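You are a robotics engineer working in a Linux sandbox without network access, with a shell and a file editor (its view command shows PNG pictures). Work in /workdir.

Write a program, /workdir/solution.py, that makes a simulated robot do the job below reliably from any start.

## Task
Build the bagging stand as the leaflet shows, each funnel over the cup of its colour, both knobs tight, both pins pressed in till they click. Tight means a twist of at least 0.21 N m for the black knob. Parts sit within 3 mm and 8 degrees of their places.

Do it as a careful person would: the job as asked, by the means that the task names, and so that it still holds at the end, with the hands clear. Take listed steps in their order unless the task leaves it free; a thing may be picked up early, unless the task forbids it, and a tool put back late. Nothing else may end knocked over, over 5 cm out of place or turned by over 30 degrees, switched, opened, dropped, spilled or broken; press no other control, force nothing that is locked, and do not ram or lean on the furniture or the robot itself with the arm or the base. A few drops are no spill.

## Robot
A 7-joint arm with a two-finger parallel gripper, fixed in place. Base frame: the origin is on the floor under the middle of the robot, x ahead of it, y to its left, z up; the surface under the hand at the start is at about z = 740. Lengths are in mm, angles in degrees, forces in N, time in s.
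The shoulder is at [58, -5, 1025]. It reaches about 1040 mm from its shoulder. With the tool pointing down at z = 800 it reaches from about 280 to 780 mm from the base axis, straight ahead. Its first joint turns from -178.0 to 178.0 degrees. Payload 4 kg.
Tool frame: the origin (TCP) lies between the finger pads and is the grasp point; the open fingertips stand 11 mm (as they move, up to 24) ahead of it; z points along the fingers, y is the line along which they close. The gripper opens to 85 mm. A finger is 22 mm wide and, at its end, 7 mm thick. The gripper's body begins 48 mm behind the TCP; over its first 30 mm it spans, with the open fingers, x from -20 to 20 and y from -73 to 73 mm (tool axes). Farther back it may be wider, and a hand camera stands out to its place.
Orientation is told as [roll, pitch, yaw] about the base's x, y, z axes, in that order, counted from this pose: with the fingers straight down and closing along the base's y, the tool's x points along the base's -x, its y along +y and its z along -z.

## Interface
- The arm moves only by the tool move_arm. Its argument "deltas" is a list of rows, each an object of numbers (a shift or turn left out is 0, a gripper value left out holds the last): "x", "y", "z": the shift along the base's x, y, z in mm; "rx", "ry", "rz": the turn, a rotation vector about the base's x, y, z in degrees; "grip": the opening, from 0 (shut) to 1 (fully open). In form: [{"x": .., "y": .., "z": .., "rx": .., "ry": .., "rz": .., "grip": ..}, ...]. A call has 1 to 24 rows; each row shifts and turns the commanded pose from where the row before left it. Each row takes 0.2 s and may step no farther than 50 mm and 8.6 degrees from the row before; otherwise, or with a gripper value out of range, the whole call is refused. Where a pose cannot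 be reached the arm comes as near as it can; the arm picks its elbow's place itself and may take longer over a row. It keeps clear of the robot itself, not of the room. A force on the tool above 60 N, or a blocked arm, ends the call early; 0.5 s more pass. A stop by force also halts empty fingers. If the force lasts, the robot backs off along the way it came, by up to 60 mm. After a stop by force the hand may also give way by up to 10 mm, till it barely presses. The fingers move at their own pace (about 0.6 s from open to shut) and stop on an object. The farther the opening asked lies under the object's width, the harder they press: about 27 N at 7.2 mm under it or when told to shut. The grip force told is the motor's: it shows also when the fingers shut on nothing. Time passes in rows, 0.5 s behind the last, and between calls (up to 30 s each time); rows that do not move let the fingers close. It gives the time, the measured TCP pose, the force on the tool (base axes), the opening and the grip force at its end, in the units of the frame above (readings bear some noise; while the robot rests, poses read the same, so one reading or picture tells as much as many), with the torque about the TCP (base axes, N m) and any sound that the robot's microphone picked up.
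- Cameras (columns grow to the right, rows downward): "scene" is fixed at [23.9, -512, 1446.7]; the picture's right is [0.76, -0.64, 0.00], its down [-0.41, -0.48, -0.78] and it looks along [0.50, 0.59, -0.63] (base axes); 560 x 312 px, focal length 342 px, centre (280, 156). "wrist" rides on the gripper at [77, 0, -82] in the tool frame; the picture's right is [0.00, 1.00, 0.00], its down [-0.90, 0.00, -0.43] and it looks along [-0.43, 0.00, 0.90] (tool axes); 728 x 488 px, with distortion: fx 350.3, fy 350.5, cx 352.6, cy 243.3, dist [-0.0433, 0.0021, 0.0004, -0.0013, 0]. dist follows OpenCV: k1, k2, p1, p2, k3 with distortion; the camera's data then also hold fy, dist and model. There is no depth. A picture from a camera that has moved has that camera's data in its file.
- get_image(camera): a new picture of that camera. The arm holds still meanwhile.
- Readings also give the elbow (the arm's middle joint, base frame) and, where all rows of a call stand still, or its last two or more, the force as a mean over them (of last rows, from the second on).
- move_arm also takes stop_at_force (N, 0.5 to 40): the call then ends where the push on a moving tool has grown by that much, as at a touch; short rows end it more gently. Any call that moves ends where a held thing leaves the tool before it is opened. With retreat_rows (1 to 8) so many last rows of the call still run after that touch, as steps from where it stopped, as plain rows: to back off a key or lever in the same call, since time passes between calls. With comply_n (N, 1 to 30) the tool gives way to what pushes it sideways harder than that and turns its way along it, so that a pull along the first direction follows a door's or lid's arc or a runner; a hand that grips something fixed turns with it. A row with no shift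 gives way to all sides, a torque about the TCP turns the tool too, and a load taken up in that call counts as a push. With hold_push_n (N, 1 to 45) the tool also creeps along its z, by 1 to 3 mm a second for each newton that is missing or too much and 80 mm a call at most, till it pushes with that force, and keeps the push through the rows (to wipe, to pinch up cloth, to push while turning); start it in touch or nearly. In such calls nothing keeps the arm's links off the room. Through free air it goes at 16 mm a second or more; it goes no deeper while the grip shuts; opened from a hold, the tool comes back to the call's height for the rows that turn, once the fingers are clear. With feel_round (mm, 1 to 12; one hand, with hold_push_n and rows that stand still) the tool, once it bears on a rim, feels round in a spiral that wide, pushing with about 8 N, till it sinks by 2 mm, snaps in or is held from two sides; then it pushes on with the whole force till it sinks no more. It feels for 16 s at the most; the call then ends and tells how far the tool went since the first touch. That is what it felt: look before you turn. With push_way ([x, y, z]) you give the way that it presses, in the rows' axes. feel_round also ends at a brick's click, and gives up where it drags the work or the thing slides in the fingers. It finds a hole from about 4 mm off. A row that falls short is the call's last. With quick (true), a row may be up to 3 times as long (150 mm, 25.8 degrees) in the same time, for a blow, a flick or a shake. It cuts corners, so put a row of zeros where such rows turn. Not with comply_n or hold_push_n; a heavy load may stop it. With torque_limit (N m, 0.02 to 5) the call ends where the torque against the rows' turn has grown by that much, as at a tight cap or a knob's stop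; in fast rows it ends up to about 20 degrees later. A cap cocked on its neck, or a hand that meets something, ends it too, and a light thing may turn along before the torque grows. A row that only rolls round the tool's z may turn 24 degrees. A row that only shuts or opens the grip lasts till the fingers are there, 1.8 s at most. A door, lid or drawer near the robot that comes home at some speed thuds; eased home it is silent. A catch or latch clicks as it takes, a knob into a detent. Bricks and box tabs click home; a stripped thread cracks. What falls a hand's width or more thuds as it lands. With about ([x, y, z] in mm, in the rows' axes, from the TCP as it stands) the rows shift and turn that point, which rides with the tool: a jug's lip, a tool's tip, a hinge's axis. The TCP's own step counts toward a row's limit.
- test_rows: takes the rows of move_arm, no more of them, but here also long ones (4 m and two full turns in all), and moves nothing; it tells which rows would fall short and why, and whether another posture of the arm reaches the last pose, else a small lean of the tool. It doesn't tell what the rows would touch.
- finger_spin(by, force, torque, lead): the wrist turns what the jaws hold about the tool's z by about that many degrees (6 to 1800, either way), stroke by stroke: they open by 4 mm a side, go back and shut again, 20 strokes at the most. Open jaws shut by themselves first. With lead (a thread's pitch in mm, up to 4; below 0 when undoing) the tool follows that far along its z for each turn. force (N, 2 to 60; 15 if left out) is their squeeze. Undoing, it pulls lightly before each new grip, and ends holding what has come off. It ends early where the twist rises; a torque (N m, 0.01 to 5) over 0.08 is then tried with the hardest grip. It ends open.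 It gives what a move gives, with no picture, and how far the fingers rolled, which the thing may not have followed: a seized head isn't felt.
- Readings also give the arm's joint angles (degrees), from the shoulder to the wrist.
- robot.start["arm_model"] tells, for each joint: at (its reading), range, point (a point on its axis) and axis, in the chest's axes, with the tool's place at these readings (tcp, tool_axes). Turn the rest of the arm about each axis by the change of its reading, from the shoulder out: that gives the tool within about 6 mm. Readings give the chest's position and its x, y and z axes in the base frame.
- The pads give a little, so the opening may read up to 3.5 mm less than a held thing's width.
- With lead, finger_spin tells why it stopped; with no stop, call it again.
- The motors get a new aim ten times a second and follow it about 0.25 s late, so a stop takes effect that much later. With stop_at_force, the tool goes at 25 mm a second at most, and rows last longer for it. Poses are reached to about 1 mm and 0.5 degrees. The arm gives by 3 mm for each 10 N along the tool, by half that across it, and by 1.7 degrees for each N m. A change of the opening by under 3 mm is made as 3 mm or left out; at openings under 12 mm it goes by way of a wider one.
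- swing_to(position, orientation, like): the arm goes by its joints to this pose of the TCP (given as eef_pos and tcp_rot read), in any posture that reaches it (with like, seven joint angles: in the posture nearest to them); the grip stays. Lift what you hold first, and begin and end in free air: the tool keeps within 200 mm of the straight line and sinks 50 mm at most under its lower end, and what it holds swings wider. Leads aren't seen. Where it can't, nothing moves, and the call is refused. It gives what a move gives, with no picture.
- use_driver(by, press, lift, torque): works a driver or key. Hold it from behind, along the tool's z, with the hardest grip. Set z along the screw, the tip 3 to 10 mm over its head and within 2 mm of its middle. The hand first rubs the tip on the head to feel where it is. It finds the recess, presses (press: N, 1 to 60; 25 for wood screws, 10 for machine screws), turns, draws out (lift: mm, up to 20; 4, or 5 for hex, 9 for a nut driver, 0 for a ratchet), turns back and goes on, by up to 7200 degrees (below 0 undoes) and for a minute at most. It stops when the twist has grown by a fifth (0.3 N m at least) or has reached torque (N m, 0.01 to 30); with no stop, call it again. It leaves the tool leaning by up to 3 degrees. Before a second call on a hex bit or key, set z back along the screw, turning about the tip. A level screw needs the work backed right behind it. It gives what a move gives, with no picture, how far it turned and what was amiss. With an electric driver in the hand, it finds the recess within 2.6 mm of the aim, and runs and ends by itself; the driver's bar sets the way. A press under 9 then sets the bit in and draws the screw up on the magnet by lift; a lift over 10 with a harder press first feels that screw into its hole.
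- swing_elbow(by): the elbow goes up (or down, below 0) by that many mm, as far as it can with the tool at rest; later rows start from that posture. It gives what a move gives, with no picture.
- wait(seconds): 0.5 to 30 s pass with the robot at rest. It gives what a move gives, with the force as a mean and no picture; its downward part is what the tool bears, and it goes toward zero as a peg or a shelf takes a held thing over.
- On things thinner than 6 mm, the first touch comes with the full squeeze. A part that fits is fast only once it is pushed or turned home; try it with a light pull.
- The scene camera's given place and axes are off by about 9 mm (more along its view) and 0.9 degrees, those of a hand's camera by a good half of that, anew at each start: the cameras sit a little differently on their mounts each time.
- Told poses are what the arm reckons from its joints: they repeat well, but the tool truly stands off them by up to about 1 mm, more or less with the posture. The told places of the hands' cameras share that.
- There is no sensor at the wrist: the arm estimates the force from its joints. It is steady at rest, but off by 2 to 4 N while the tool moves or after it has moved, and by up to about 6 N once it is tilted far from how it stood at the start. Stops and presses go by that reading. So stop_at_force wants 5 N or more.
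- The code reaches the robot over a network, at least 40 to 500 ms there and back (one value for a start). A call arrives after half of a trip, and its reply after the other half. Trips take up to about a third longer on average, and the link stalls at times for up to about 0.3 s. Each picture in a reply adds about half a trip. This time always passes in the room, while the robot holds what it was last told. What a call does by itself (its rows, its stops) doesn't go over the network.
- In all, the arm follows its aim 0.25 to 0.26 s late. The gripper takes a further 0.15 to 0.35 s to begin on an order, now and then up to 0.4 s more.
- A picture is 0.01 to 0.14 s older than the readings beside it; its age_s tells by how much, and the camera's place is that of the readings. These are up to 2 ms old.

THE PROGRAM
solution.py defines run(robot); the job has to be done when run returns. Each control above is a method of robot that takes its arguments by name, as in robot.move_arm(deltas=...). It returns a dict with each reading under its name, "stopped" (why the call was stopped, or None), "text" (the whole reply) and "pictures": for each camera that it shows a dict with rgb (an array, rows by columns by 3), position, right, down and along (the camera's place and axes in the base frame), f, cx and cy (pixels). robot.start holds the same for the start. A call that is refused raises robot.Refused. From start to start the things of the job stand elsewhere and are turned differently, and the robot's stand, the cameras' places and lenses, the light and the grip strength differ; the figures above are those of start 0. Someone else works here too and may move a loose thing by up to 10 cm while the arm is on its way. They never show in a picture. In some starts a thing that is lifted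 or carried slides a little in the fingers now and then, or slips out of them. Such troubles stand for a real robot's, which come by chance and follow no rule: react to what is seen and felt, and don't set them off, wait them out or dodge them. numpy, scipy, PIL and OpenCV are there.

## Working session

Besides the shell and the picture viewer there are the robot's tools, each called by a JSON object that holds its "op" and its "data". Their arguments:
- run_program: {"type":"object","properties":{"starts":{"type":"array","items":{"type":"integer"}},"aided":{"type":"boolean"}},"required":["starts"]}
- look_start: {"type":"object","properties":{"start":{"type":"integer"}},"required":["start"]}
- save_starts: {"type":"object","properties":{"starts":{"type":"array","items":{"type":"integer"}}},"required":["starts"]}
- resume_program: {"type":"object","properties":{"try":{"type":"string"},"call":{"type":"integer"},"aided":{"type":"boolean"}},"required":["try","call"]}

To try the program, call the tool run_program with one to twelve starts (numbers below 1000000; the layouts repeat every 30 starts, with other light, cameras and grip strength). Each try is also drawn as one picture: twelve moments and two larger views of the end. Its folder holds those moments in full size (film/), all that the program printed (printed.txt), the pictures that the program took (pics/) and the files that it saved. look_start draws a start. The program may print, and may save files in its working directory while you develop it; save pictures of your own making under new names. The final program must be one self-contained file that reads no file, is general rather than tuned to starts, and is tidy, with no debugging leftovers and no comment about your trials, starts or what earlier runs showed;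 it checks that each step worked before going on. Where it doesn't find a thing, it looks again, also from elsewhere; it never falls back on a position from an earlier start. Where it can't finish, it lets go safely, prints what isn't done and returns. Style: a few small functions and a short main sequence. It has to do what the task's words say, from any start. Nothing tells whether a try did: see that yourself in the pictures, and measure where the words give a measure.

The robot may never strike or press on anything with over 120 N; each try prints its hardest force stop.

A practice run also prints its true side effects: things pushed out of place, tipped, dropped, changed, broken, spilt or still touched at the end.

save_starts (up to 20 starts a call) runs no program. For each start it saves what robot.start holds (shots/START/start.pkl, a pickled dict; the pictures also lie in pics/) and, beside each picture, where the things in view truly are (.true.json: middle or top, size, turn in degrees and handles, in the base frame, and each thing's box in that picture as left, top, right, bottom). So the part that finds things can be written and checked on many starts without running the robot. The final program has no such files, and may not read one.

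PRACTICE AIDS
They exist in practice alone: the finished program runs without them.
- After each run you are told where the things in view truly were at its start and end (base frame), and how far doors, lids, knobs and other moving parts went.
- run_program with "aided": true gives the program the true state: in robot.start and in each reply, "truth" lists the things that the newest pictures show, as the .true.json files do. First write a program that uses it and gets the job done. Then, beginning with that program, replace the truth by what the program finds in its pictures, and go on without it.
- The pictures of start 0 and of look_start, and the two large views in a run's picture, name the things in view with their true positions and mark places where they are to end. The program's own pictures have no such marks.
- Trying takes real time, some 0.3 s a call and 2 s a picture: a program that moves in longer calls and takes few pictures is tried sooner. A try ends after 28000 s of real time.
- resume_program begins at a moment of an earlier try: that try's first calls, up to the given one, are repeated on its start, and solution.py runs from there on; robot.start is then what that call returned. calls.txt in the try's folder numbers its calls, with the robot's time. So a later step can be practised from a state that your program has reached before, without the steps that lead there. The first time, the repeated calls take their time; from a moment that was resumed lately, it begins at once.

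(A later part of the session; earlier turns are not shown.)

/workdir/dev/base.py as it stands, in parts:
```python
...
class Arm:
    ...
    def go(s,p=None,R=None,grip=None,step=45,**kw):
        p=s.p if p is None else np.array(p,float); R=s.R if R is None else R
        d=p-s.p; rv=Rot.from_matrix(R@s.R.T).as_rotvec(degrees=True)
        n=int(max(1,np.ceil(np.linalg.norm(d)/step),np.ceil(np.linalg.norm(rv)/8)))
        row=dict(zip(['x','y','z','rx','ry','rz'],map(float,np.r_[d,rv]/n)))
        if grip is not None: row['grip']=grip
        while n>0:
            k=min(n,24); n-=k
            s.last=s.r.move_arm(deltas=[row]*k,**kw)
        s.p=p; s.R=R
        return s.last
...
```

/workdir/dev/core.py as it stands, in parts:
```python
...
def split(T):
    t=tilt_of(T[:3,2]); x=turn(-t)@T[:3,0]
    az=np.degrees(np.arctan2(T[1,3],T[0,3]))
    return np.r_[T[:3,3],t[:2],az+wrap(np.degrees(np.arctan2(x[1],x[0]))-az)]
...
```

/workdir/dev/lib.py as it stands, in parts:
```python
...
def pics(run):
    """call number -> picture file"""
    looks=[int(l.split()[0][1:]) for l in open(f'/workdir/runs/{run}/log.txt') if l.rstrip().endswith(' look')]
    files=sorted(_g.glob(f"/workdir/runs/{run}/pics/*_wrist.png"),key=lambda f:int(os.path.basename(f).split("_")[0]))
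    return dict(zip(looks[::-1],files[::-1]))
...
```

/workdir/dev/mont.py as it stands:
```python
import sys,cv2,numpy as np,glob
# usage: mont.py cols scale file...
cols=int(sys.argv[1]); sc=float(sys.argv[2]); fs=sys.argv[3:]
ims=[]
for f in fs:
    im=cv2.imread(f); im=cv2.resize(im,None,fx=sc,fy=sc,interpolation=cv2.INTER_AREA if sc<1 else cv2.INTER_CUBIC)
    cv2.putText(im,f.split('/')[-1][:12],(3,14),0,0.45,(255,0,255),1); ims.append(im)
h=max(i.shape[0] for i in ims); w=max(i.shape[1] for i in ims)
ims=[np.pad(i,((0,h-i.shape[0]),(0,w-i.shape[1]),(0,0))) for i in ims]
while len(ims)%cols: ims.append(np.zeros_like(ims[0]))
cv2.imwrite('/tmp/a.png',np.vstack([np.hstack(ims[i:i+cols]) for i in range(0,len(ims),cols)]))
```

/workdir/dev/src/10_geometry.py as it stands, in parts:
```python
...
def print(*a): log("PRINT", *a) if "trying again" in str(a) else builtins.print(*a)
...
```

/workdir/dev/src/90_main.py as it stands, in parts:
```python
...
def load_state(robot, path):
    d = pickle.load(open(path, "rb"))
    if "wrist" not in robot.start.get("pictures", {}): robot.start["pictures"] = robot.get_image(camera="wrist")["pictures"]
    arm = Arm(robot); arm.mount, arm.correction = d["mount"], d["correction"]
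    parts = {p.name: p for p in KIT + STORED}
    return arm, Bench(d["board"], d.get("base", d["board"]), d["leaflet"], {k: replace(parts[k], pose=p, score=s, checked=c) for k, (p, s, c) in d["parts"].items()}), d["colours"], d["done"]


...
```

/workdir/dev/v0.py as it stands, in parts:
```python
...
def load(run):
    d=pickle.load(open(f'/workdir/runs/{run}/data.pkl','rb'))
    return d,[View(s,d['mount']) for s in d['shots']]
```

View /workdir/runs/060_start1026/film.png

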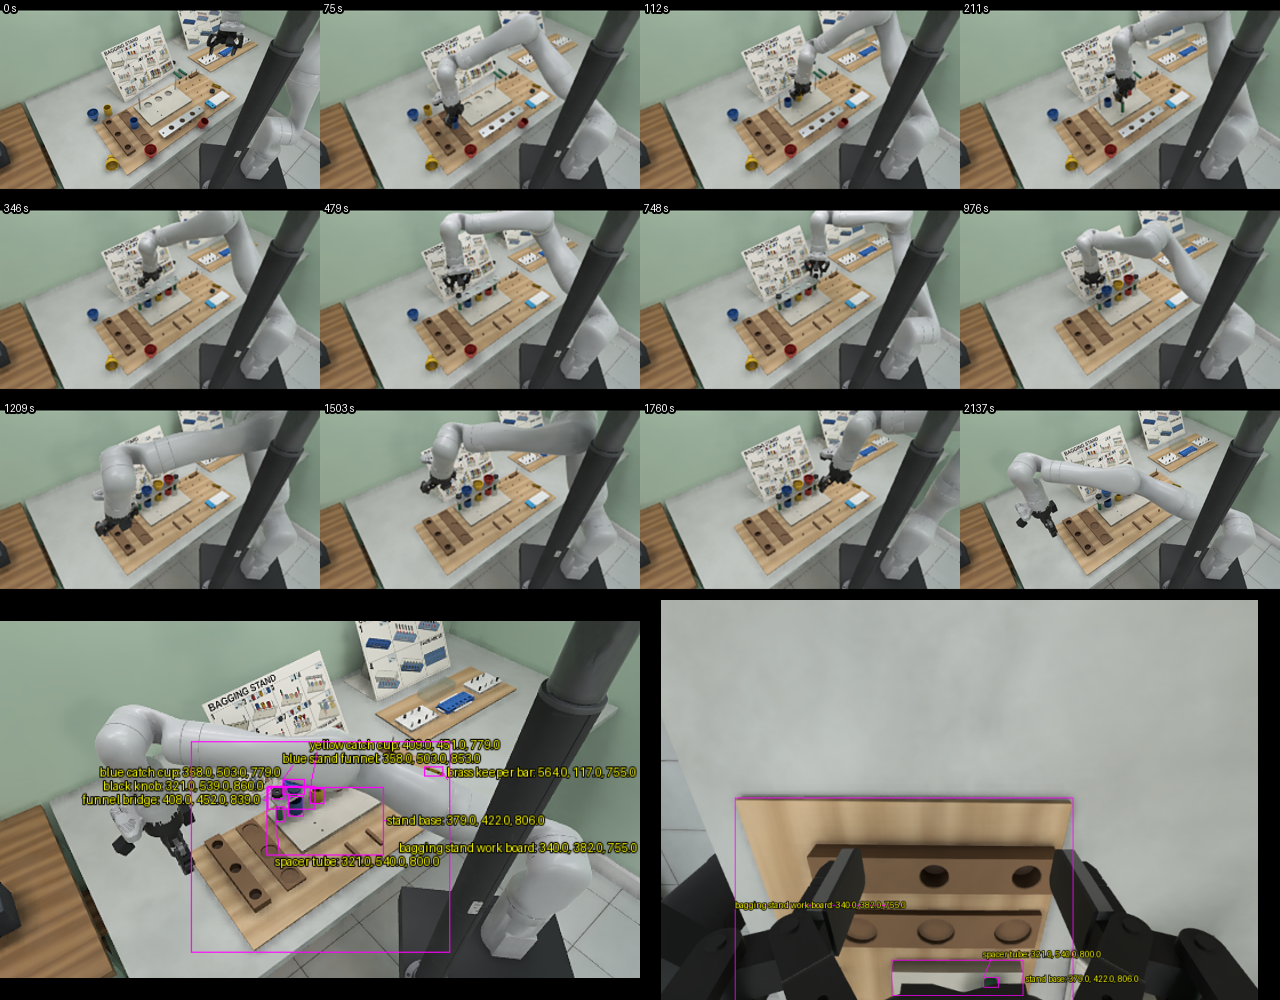

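```bash
cd /workdir/runs/060_start1026/pics && ls | grep wrist.png | sed 's/_wrist.png//g' | sort -n | awk '$1>420 && $1<562' | tr '\n' ' '; echo; awk '$2>900 && $2<1090' ../calls.txt | tr '\n' ';' | sed 's/ s / /g; s/move_arm/m/g; s/get_image/IMG/g'; python - <<'E'
import json,glob
for f in sorted(glob.glob('*_wrist.json'),key=lambda f:int(f.split('_')[0])):
    n=int(f.split('_')[0])
    if 470<n<575: print(n,[round(x) for x in json.load(open(f))['position']],end=' ')
E
```

```text
437 439 445 448 453 455 457 459 465 478 480 485 487 495 497 502 504 514 516 518 520 522 524 527 530 532 534 536 538 540 542 544 546 548 550 552 554 556 559 561 
431 900.8 m;432 900.9 IMG;433 901.9 m;434 906.1 m;435 907.7 m;436 909.1 m;437 909.2 IMG;438 913.2 m;439 913.3 IMG;440 914.1 m;441 914.9 m;442 917.5 m;443 919.4 m;444 920.8 m;445 924.6 m;446 924.7 IMG;447 925.7 m;448 925.7 IMG;449 926.7 m;450 931.0 m;451 932.2 m;452 933.5 m;453 933.6 IMG;454 937.8 m;455 937.8 IMG;456 938.8 m;457 939.6 m;458 942.2 m;459 943.4 m;460 944.7 m;461 947.4 m;462 948.6 m;463 949.4 m;464 951.0 m;465 951.0 IMG;466 952.6 m;467 952.8 IMG;468 954.3 m;469 954.4 IMG;470 962.8 m;471 962.9 IMG;472 964.2 m;473 964.3 IMG;474 966.1 m;475 966.2 IMG;476 976.4 m;477 976.5 IMG;478 977.3 m;479 979.7 m;480 979.8 IMG;481 981.3 m;482 981.5 IMG;483 982.9 m;484 983.0 IMG;485 991.0 m;486 991.0 IMG;487 992.8 m;488 992.9 IMG;489 994.5 m;490 994.6 IMG;491 997.0 m;492 997.1 IMG;493 998.7 m;494 998.8 IMG;495 1001.2 m;496 1001.2 IMG;497 1002.5 m;498 1002.6 IMG;499 1004.8 m;500 1004.9 IMG;501 1006.5 m;502 1006.6 IMG;503 1007.8 m;504 1007.9 IMG;505 1009.9 m;506 1010.0 IMG;507 1028.7 m;508 1028.8 IMG;509 1030.0 m;510 1030.1 IMG;511 1032.1 m;512 1032.2 IMG;513 1037.7 m;514 1037.7 IMG;515 1039.1 m;516 1039.2 IMG;517 1041.0 m;518 1041.0 IMG;519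 1045.6 m;520 1054.1 m;521 1054.2 IMG;522 1056.2 m;523 1056.3 IMG;524 1057.7 m;525 1057.8 IMG;526 1066.5 m;527 1066.6 IMG;528 1069.0 m;529 1069.0 IMG;530 1070.7 m;531 1070.8 IMG;532 1072.4 m;533 1072.5 IMG;534 1074.9 m;535 1075.0 IMG;536 1077.4 m;537 1077.5 IMG;538 1079.5 m;539 1079.6 IMG;540 1081.0 m;541 1081.1 IMG;542 1082.9 m;543 1085.0 swing_to;544 1086.6 m;545 1086.6 IMG;546 1087.9 m;547 1088.0 IMG;548 1089.2 m;549 1089.3 IMG;478 [516, 452, 973] 480 [513, 454, 958] 485 [513, 453, 970] 487 [59, 523, 935] 495 [459, 479, 1012] 497 [460, 478, 995] 502 [460, 477, 1008] 504 [674, 293, 946] 514 [373, 426, 1090] 516 [488, 392, 1090] 518 [496, 271, 1090] 520 [438, 593, 965] 522 [499, 576, 966] 524 [518, 500, 966] 527 [476, 601, 942] 530 [342, 626, 1090] 532 [463, 622, 1090] 534 [501, 508, 1090] 536 [51, 575, 1124] 538 [172, 454, 1125] 540 [292, 333, 1125] 542 [411, 215, 1125] 544 [531, 93, 1124] 546 [652, 199, 1130] 548 [566, 284, 1130] 550 [456, 397, 1129] 552 [320, 533, 1129] 554 [237, 618, 1128] 556 [153, 702, 1129] 559 [695, 42, 1089] 561 [755, -63, 1090] 563 [678, -156, 1088] 565 [532, -42, 977] 567 [543, -113, 978] 569 [485, -166, 977] 572 [344, 626, 1089] 574 [465, 624, 1088] 
```

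```bash
cd /workdir/runs/060_start1026/pics && python ../../../dev/mont.py 2 1 504_wrist.png 514_wrist.png 516_wrist.png 518_wrist.png 522_wrist.png 527_wrist.png
```

```text
(no output)
```

View /tmp/a.png

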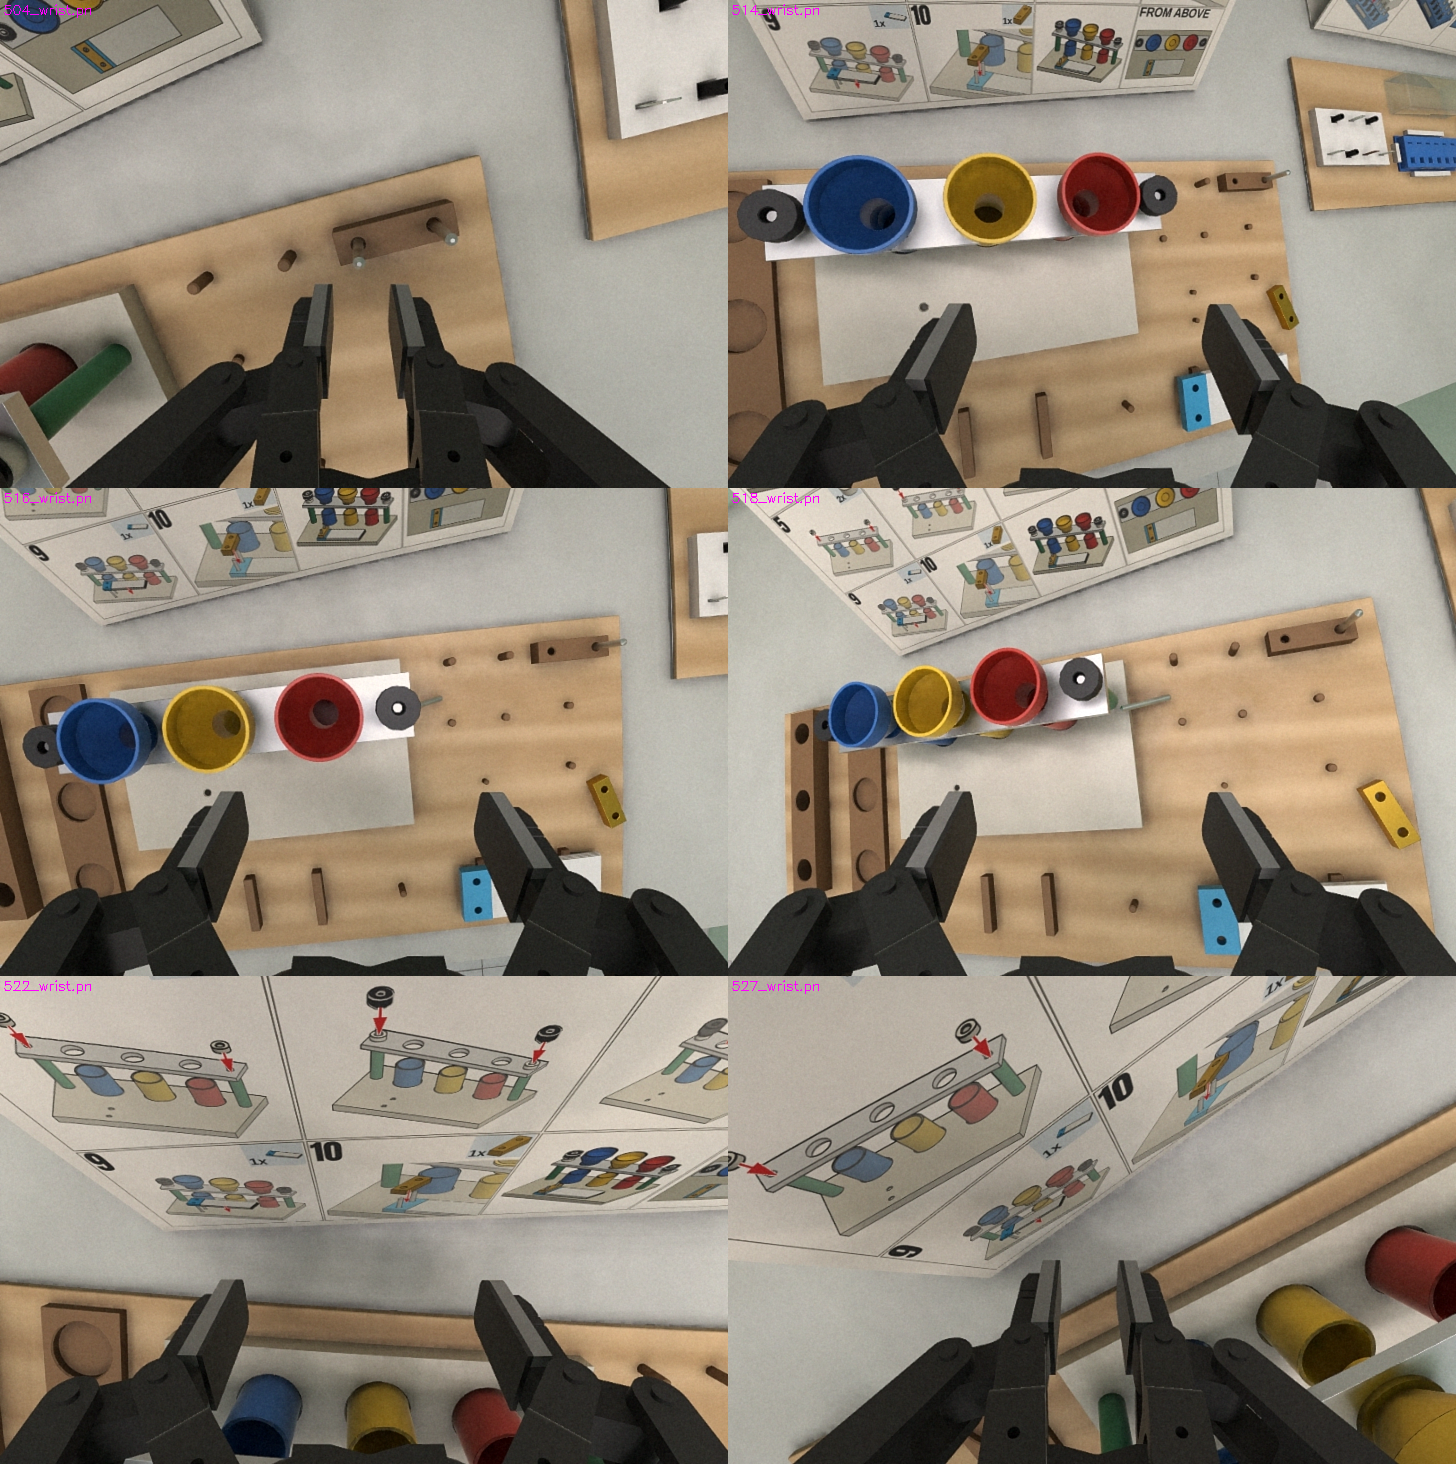

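{"op": "save_starts", "data": {"starts": [1026]}}

```text
shots/1026: start.pkl, pics/000_scene.true.json, pics/000_wrist.true.json
```

```bash
cd /workdir && sed -n '/^class View/,/^def calibrate/p' dev/src/30_fit.py; sed -n '1,/^def slide_search/p' dev/src/40_find.py; grep -n "^def " dev/src/30_fit.py dev/src/40_find.py | cut -d: -f3 | tr '\n' ' '
```

```text
class View:
    """A picture of the hand camera, with the pose of the hand that took it."""

    def __init__(self, picture, tool, width, mount, correction):
        self.picture, self.rgb, self.tool, self.mount = picture, picture["rgb"], tool, mount
        self.smooth = cv2.GaussianBlur(self.rgb.astype(np.float32), (0, 0), 0.6)
        self.lens = picture.get("dist", np.zeros(5))
        self.hand = [part.moved(self.tool) for part in hand(round(width)) if part.place[2] > -65]
        self.correct(correction)

    def correct(self, correction):
        """Takes in how the camera differs from its data: shift, turn, focal length (per cent) and centre."""
        picture = self.picture
        self.camera = self.tool @ self.mount @ nudge(correction[:6])
        self.focal = np.array([picture["f"], picture.get("fy", picture["f"])]) * (1 + correction[6] / 100)
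        self.centre = np.array([picture["cx"], picture["cy"]]) + correction[7:]

    @property
    def eye(self):
        return self.camera[:3, 3]

    def project(self, points):
        """The pixels of points of the base frame; those out of the lens's field go far off."""
        seen = (points - self.eye) @ self.camera[:3, :3]
        depth = np.maximum(seen[..., 2], 1)
        x, y = np.clip(seen[..., 0] / depth, -1.7, 1.7), np.clip(seen[..., 1] / depth, -1.7, 1.7)
        k1, k2, p1, p2 = self.lens[:4]
        r2 = x * x + y * y
        gain = 1 + k1 * r2 + k2 * r2 * r2 + 2 * (p1 * y + p2 * x)
        return np.stack([x * gain + p2 * r2, y * gain + p1 * r2], -1) * self.focal + self.centre

    def frames(self, pixels, margin=3):
        return ((pixels > margin) & (pixels < np.array(self.rgb.shape[1::-1]) - 1 - margin)).all(-1)


def camera_pose(picture):
    axes = np.c_[picture["right"], picture["down"], picture["along"]]
    return pose(picture["position"], Rotation.from_matrix(axes).as_matrix())


def sample(image, pixels):
    return cv2.remap(image, pixels.astype(np.float32), None, cv2.INTER_LINEAR)


def visible_edges(view, things, others):
    """The edge points of the things that nothing hides, with their tangents."""
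    edges = np.vstack([apply_to_edges(thing.pose, thing.shape.edges(thing.local(view.eye))) for thing in things])
    edges = edges[view.frames(view.project(edges[:, :3]))]
    if len(edges):
        sights = unit(edges[:, :3] - view.eye)
        for thing in [*things, *others, *view.hand]:
            way, size = thing.place - view.eye, norm(thing.shape.half)
            if len(edges) and (sights @ way).max() ** 2 > way @ way - size ** 2:
                shown = ~thing.hides(edges[:, :3], view.eye)
                edges, sights = edges[shown], sights[shown]
    return edges


def match_edges(view, edges, reach):
    """For each edge point: the way across the edge, the pixels to the picture's edge, and its clarity."""
    pixels = view.project(edges[:, :3])
    along = unit(view.project(edges[:, :3] + 0.05 * edges[:, 3:]) - pixels)
    across = along[:, ::-1] * [-1, 1]
    steps = np.arange(-reach - 1, reach + 1.1, 0.5)
    lines = pixels[:, None] + steps[:, None] * across[:, None]
    colours = sum(sample(view.smooth, lines + side * along[:, None]) for side in (-1, 0, 1)) / 3
    slope = norm(colours[:, 2:] - colours[:, :-2], axis=2)
    before, peak, after = slope[:, :-2], slope[:, 1:-1], slope[:, 2:]
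    contrast = peak / (colours[:, 2:-2].mean(2) + 40)
    merit = ((peak >= before) & (peak > after)) * np.sqrt(contrast) * np.exp(-(steps[2:-2] / reach) ** 2)
    best = np.arange(len(edges)), merit.argmax(1)
    offset = steps[2:-2][best[1]] + 0.25 * (before - after)[best] / np.minimum((before + after - 2 * peak)[best], -1e-6)
    clarity = np.clip((contrast[best] - 0.02) / 0.05, 0, 1) * (merit[best] > 0)
    return across, np.clip(offset, -reach - 1, reach + 1), clarity


def twist_rows(points, gradients, frame):
    """How much small shifts and turns of a frame move its points along the gradients."""
    points, gradients = (points - frame[:3, 3]) @ frame[:3, :3], gradients @ frame[:3, :3]
    return np.c_[gradients, np.radians(np.cross(points, gradients))]


def edge_equations(view, edges, reach, frame):
    """Rows for a move of the frame (six) and a correction of the camera (nine), then the offset to meet and its weight."""
    across, offset, clarity = match_edges(view, edges, reach)
    seen = (edges[:, :3] - view.eye) @ view.camera[:3, :3]
    sideways = across * view.focal / seen[:, 2:]
    outward = (sideways * seen[:, :2]).sum(1)
    gradients = np.c_[sideways, -outward / seen[:, 2]] @ view.camera[:3, :3].T
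    return np.c_[twist_rows(edges[:, :3], gradients, frame), -twist_rows(edges[:, :3], gradients, view.camera),
                 outward / 100, across, offset, clarity]


def robust_step(rows, offsets, clarity, reach, spread, strayed):
    """Least squares that heeds no outliers, with a pull back to where the fit began."""
    pull, step = 0.5 / np.square(spread), np.zeros(len(spread))
    for _ in range(4):
        weighted = rows.T * clarity / (1 + ((offsets - rows @ step) / (0.3 * reach)) ** 2)
        step = np.linalg.solve(weighted @ rows + np.diag(pull), weighted @ offsets - pull * strayed)
    return step


def fit(views, things, frame, spread, reaches, others=()):
    """Moves the frame that carries the things till their edges meet the pictures'. Gives it and a score (0 to 1)."""
    strayed, score = np.zeros(6), 0.0
    for reach in reaches:
        placed = [thing.moved(frame) for thing in things]
        seen = [(view, visible_edges(view, placed, others)) for view in views]
        rows = [edge_equations(view, edges, reach, frame) for view, edges in seen if len(edges)]
        if sum(map(len, rows)) < 8:
            return frame, 0.0
        rows = np.vstack(rows)
        step = robust_step(rows[:, :6], rows[:, -2], rows[:, -1], reach, spread, strayed)
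        frame, strayed = frame @ nudge(step), strayed + step
        score = np.mean(rows[:, -1] * np.exp(-0.5 * (rows[:, -2] - rows[:, :6] @ step) ** 2 / 0.7 ** 2))
    return frame, score


def refit(thing, views, others, spread=(5, 5, 5, 15, 15, 15), reaches=(5, 4, 3, 2, 2)):
    found, score = fit(views, [replace(thing, pose=np.eye(4))], thing.pose, spread, reaches, others)
    return replace(thing, pose=found, score=score)


def refit_along(thing, axes, views, others, spread, reaches):
    """Refits a thing with the given freedom along and about these axes."""
    frame = pose(thing.place, axes)
    found, score = fit(views, [thing.moved(inv(frame))], frame, spread, reaches, others)
    return replace(thing.moved(found @ inv(frame)), score=score)


def shift_by_fingers(views):
    """The camera's shift that lays the open fingers' edges on the mean of the views, where all else is blurred."""
    view, mean = views[0], np.mean([view.smooth.mean(2) for view in views], 0)
    strength = cv2.GaussianBlur(np.sqrt(np.hypot(*np.gradient(np.log(mean + 20)))), (0, 0), 1)
    steps = np.arange(-15, 15.1, 0.5)
    shifts = np.stack(np.meshgrid(steps, steps, 2 * steps[::2]), -1).reshape(len(steps), -1, 3)
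    points = apply(view.tool, FINGER_EDGES[::3, :3])
    scores = [sample(strength, view.project(points - (row @ view.camera[:3, :3].T)[:, None])).sum(1) for row in shifts]
    return shifts.reshape(-1, 3)[np.argmax(scores)]


def calibrate(views, board):
# ---------------------------------------------------------------- finding things

def neutral_colours(view):
    """The picture as hue, saturation and brightness, with its grey surfaces made neutral and 1 bright."""
    pixels = view.smooth[::4, ::4].reshape(-1, 3)
    grey = pixels[(pixels.min(1) > 0.68 * pixels.max(1)) & (pixels.min(1) > 80)]
    return cv2.cvtColor(view.smooth / np.median(np.r_[grey, [[160] * 3]], 0).astype(np.float32), cv2.COLOR_RGB2HSV)


def disc(radius, inner=0):
    radii = np.hypot(*np.mgrid[-int(radius):int(radius) + 1, -int(radius):int(radius) + 1])
    return ((radii >= inner) & (radii <= radius)).astype(np.uint8)


def washer_mask(saturation, brightness, scale):
    """A white washer may look like the table; what marks it is a dark spot in a pale ring (scale: pixels per mm)."""
    shade, face = cv2.GaussianBlur(np.log(brightness + 0.1), (0, 0), scale), disc(8.2 * scale, 6.8 * scale)
    around = cv2.erode(shade, face)
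    spots = (around - shade) * (around > -0.75) * (cv2.filter2D(saturation, -1, face / face.sum()) < 0.22)
    middles = (spots == cv2.dilate(spots, disc(16 * scale))) * np.clip((spots - 0.04) / 0.12, 0, 1)
    return cv2.dilate(middles, disc(11 * scale))


@lru_cache(maxsize=24)
def colour_masks(view):
    hue, saturation, brightness = np.moveaxis(neutral_colours(view), 2, 0)

    def tinted(middle, spread, least):
        return (abs(wrap(hue - middle)) < spread) & (saturation > least)

    fingers = np.zeros(hue.shape, np.uint8)
    for part in view.hand:
        cv2.fillConvexPoly(fingers, cv2.convexHull(view.project(part.corners).astype(np.int32)), 1)
    glare = view.smooth[..., :2].min(2) > 246
    yellow = ndimage.binary_dilation(tinted(50, 14, 0.48), iterations=12, mask=glare & tinted(60, 25, 0.14))
    masks = dict(red=tinted(-4, 19, 0.48), yellow=yellow, blue=tinted(228, 24, 0.28), green=tinted(138, 40, 0.2),
                 wood=tinted(28, 12, 0.17), glare=glare,
                 black=np.clip((0.62 - brightness) / 0.2, 0, 1) * (saturation < 0.35),
                 white=washer_mask(saturation, brightness, view.focal[0] / (view.eye[2] - TABLE_Z - BOARD_TOP)))
    free = 1 - cv2.dilate(fingers, np.ones((11, 11)))
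    return {colour: (255.0 * mask * free).astype(np.uint8) for colour, mask in dict(masks, free=1).items()}


def colour_at(view, colour, points):
    """Whether the picture shows the colour at these points of the base frame."""
    pixels = view.project(points).astype(np.float32)
    flat = np.pad(pixels.reshape(-1, 2), ((0, -(pixels.size // 2) % 1024), (0, 0))).reshape(-1, 1024, 2)
    return sample(colour_masks(view)[colour], flat).ravel()[:pixels.size // 2].reshape(pixels.shape[:-1]) / 255


def find_board(views):
    """Matches the outline of the board's bare wood with the views. Gives its pose and how well it matches."""
    cell = 5
    x, y = np.meshgrid(np.arange(-300, 1200, cell), np.arange(-800, 1000, cell))
    ground = np.stack([x, y, np.full(x.shape, TABLE_Z + BOARD_TOP)], -1)
    votes = sum(2 * colour_at(view, "wood", ground) - colour_at(view, "free", ground) for view in views)
    around = np.stack([*np.meshgrid(*[np.arange(-450, 451, cell)] * 2), np.full((181, 181), 15)], -1)
    best = (0, None)
    for yaw in range(0, 360, 3):
        points = around @ turn(yaw * Z)
        outside = BOARD.distance(points - 10 * Z)
        wood = (outside < 0) & (BASE.distance(points) > 0)
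        pattern = (2.0 * wood - (outside < 35)).astype(np.float32)
        match = cv2.filter2D(np.clip(votes, -1, 1), -1, pattern, borderType=cv2.BORDER_CONSTANT) / abs(pattern).sum()
        if match.max() > best[0]:
            best = (match.max(), pose(ground.reshape(-1, 3)[match.argmax()] - BOARD_TOP * Z, turn(yaw * Z)))
    return best[1], best[0]


def slants(image):
    """An image's edges, all about equally strong, as vectors at twice the angle of their normals."""
    dx, dy = [cv2.Sobel(image, -1, *order, scale=1 / 8) for order in ((1, 0), (0, 1))]
    slant = np.dstack([(dx * dx - dy * dy).sum(2), 2 * (dx * dy).sum(2)])
    return slant / (norm(slant, axis=2, keepdims=True) + 20)


def slants_along(tangents):
    x, y = tangents[..., 0], tangents[..., 1]
    return np.stack([y * y - x * x, -2 * x * y], -1)


def slide_search(views, thing, frame, ranges):
def camera_pose(picture) def sample(image, pixels) def visible_edges(view, things, others) def match_edges(view, edges, reach) def twist_rows(points, gradients, frame) def edge_equations(view, edges, reach, frame) def robust_step(rows, offsets, clarity, reach, spread, strayed) def fit(views, things, frame, spread, reaches, others=()) def refit(thing, views, others, spread=(5, 5, 5, 15, 15, 15), reaches=(5, 4, 3, 2, 2)) def refit_along(thing, axes, views, others, spread, reaches) def shift_by_fingers(views) def calibrate(views, board) def neutral_colours(view) def disc(radius, inner=0) def washer_mask(saturation, brightness, scale) def colour_masks(view) def colour_at(view, colour, points) def find_board(views) def slants(image) def slants_along(tangents) def slide_search(views, thing, frame, ranges) def find_leaflet(views, board) def read_colour_order(views, leaflet) def attitudes(shape) def masking(colour) def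 unexplained(view, known) def peaks(match) def upright_guesses(space, known) def outline_guesses(space, shape, known) def colour_share(thing, views, others) def gap_under(thing, others) def strip(view, pin, lengths, breadths) def gleam(pin, views) def evidence(thing, views, others) def flipped(part) def mouth_first(cup, views) def best_fit(part, guesses, views, others) def bar_contrast(view, pin) def tip_contrast(view, pin) def standing_out(thing, views, others) def best_spot(space, part, known, spots, likeness) def find_part(space, part, known) 
```

```bash
cd /workdir && wc -l dev/src/*.py && diff <(cat solution.py) dev/final_v3.py | head -3
```

```text
   214 dev/src/10_geometry.py
    89 dev/src/20_models.py
   161 dev/src/30_fit.py
   430 dev/src/40_find.py
   275 dev/src/50_arm.py
   263 dev/src/60_plan.py
   228 dev/src/70_bench.py
   467 dev/src/80_work.py
    75 dev/src/90_main.py
  2202 total
```

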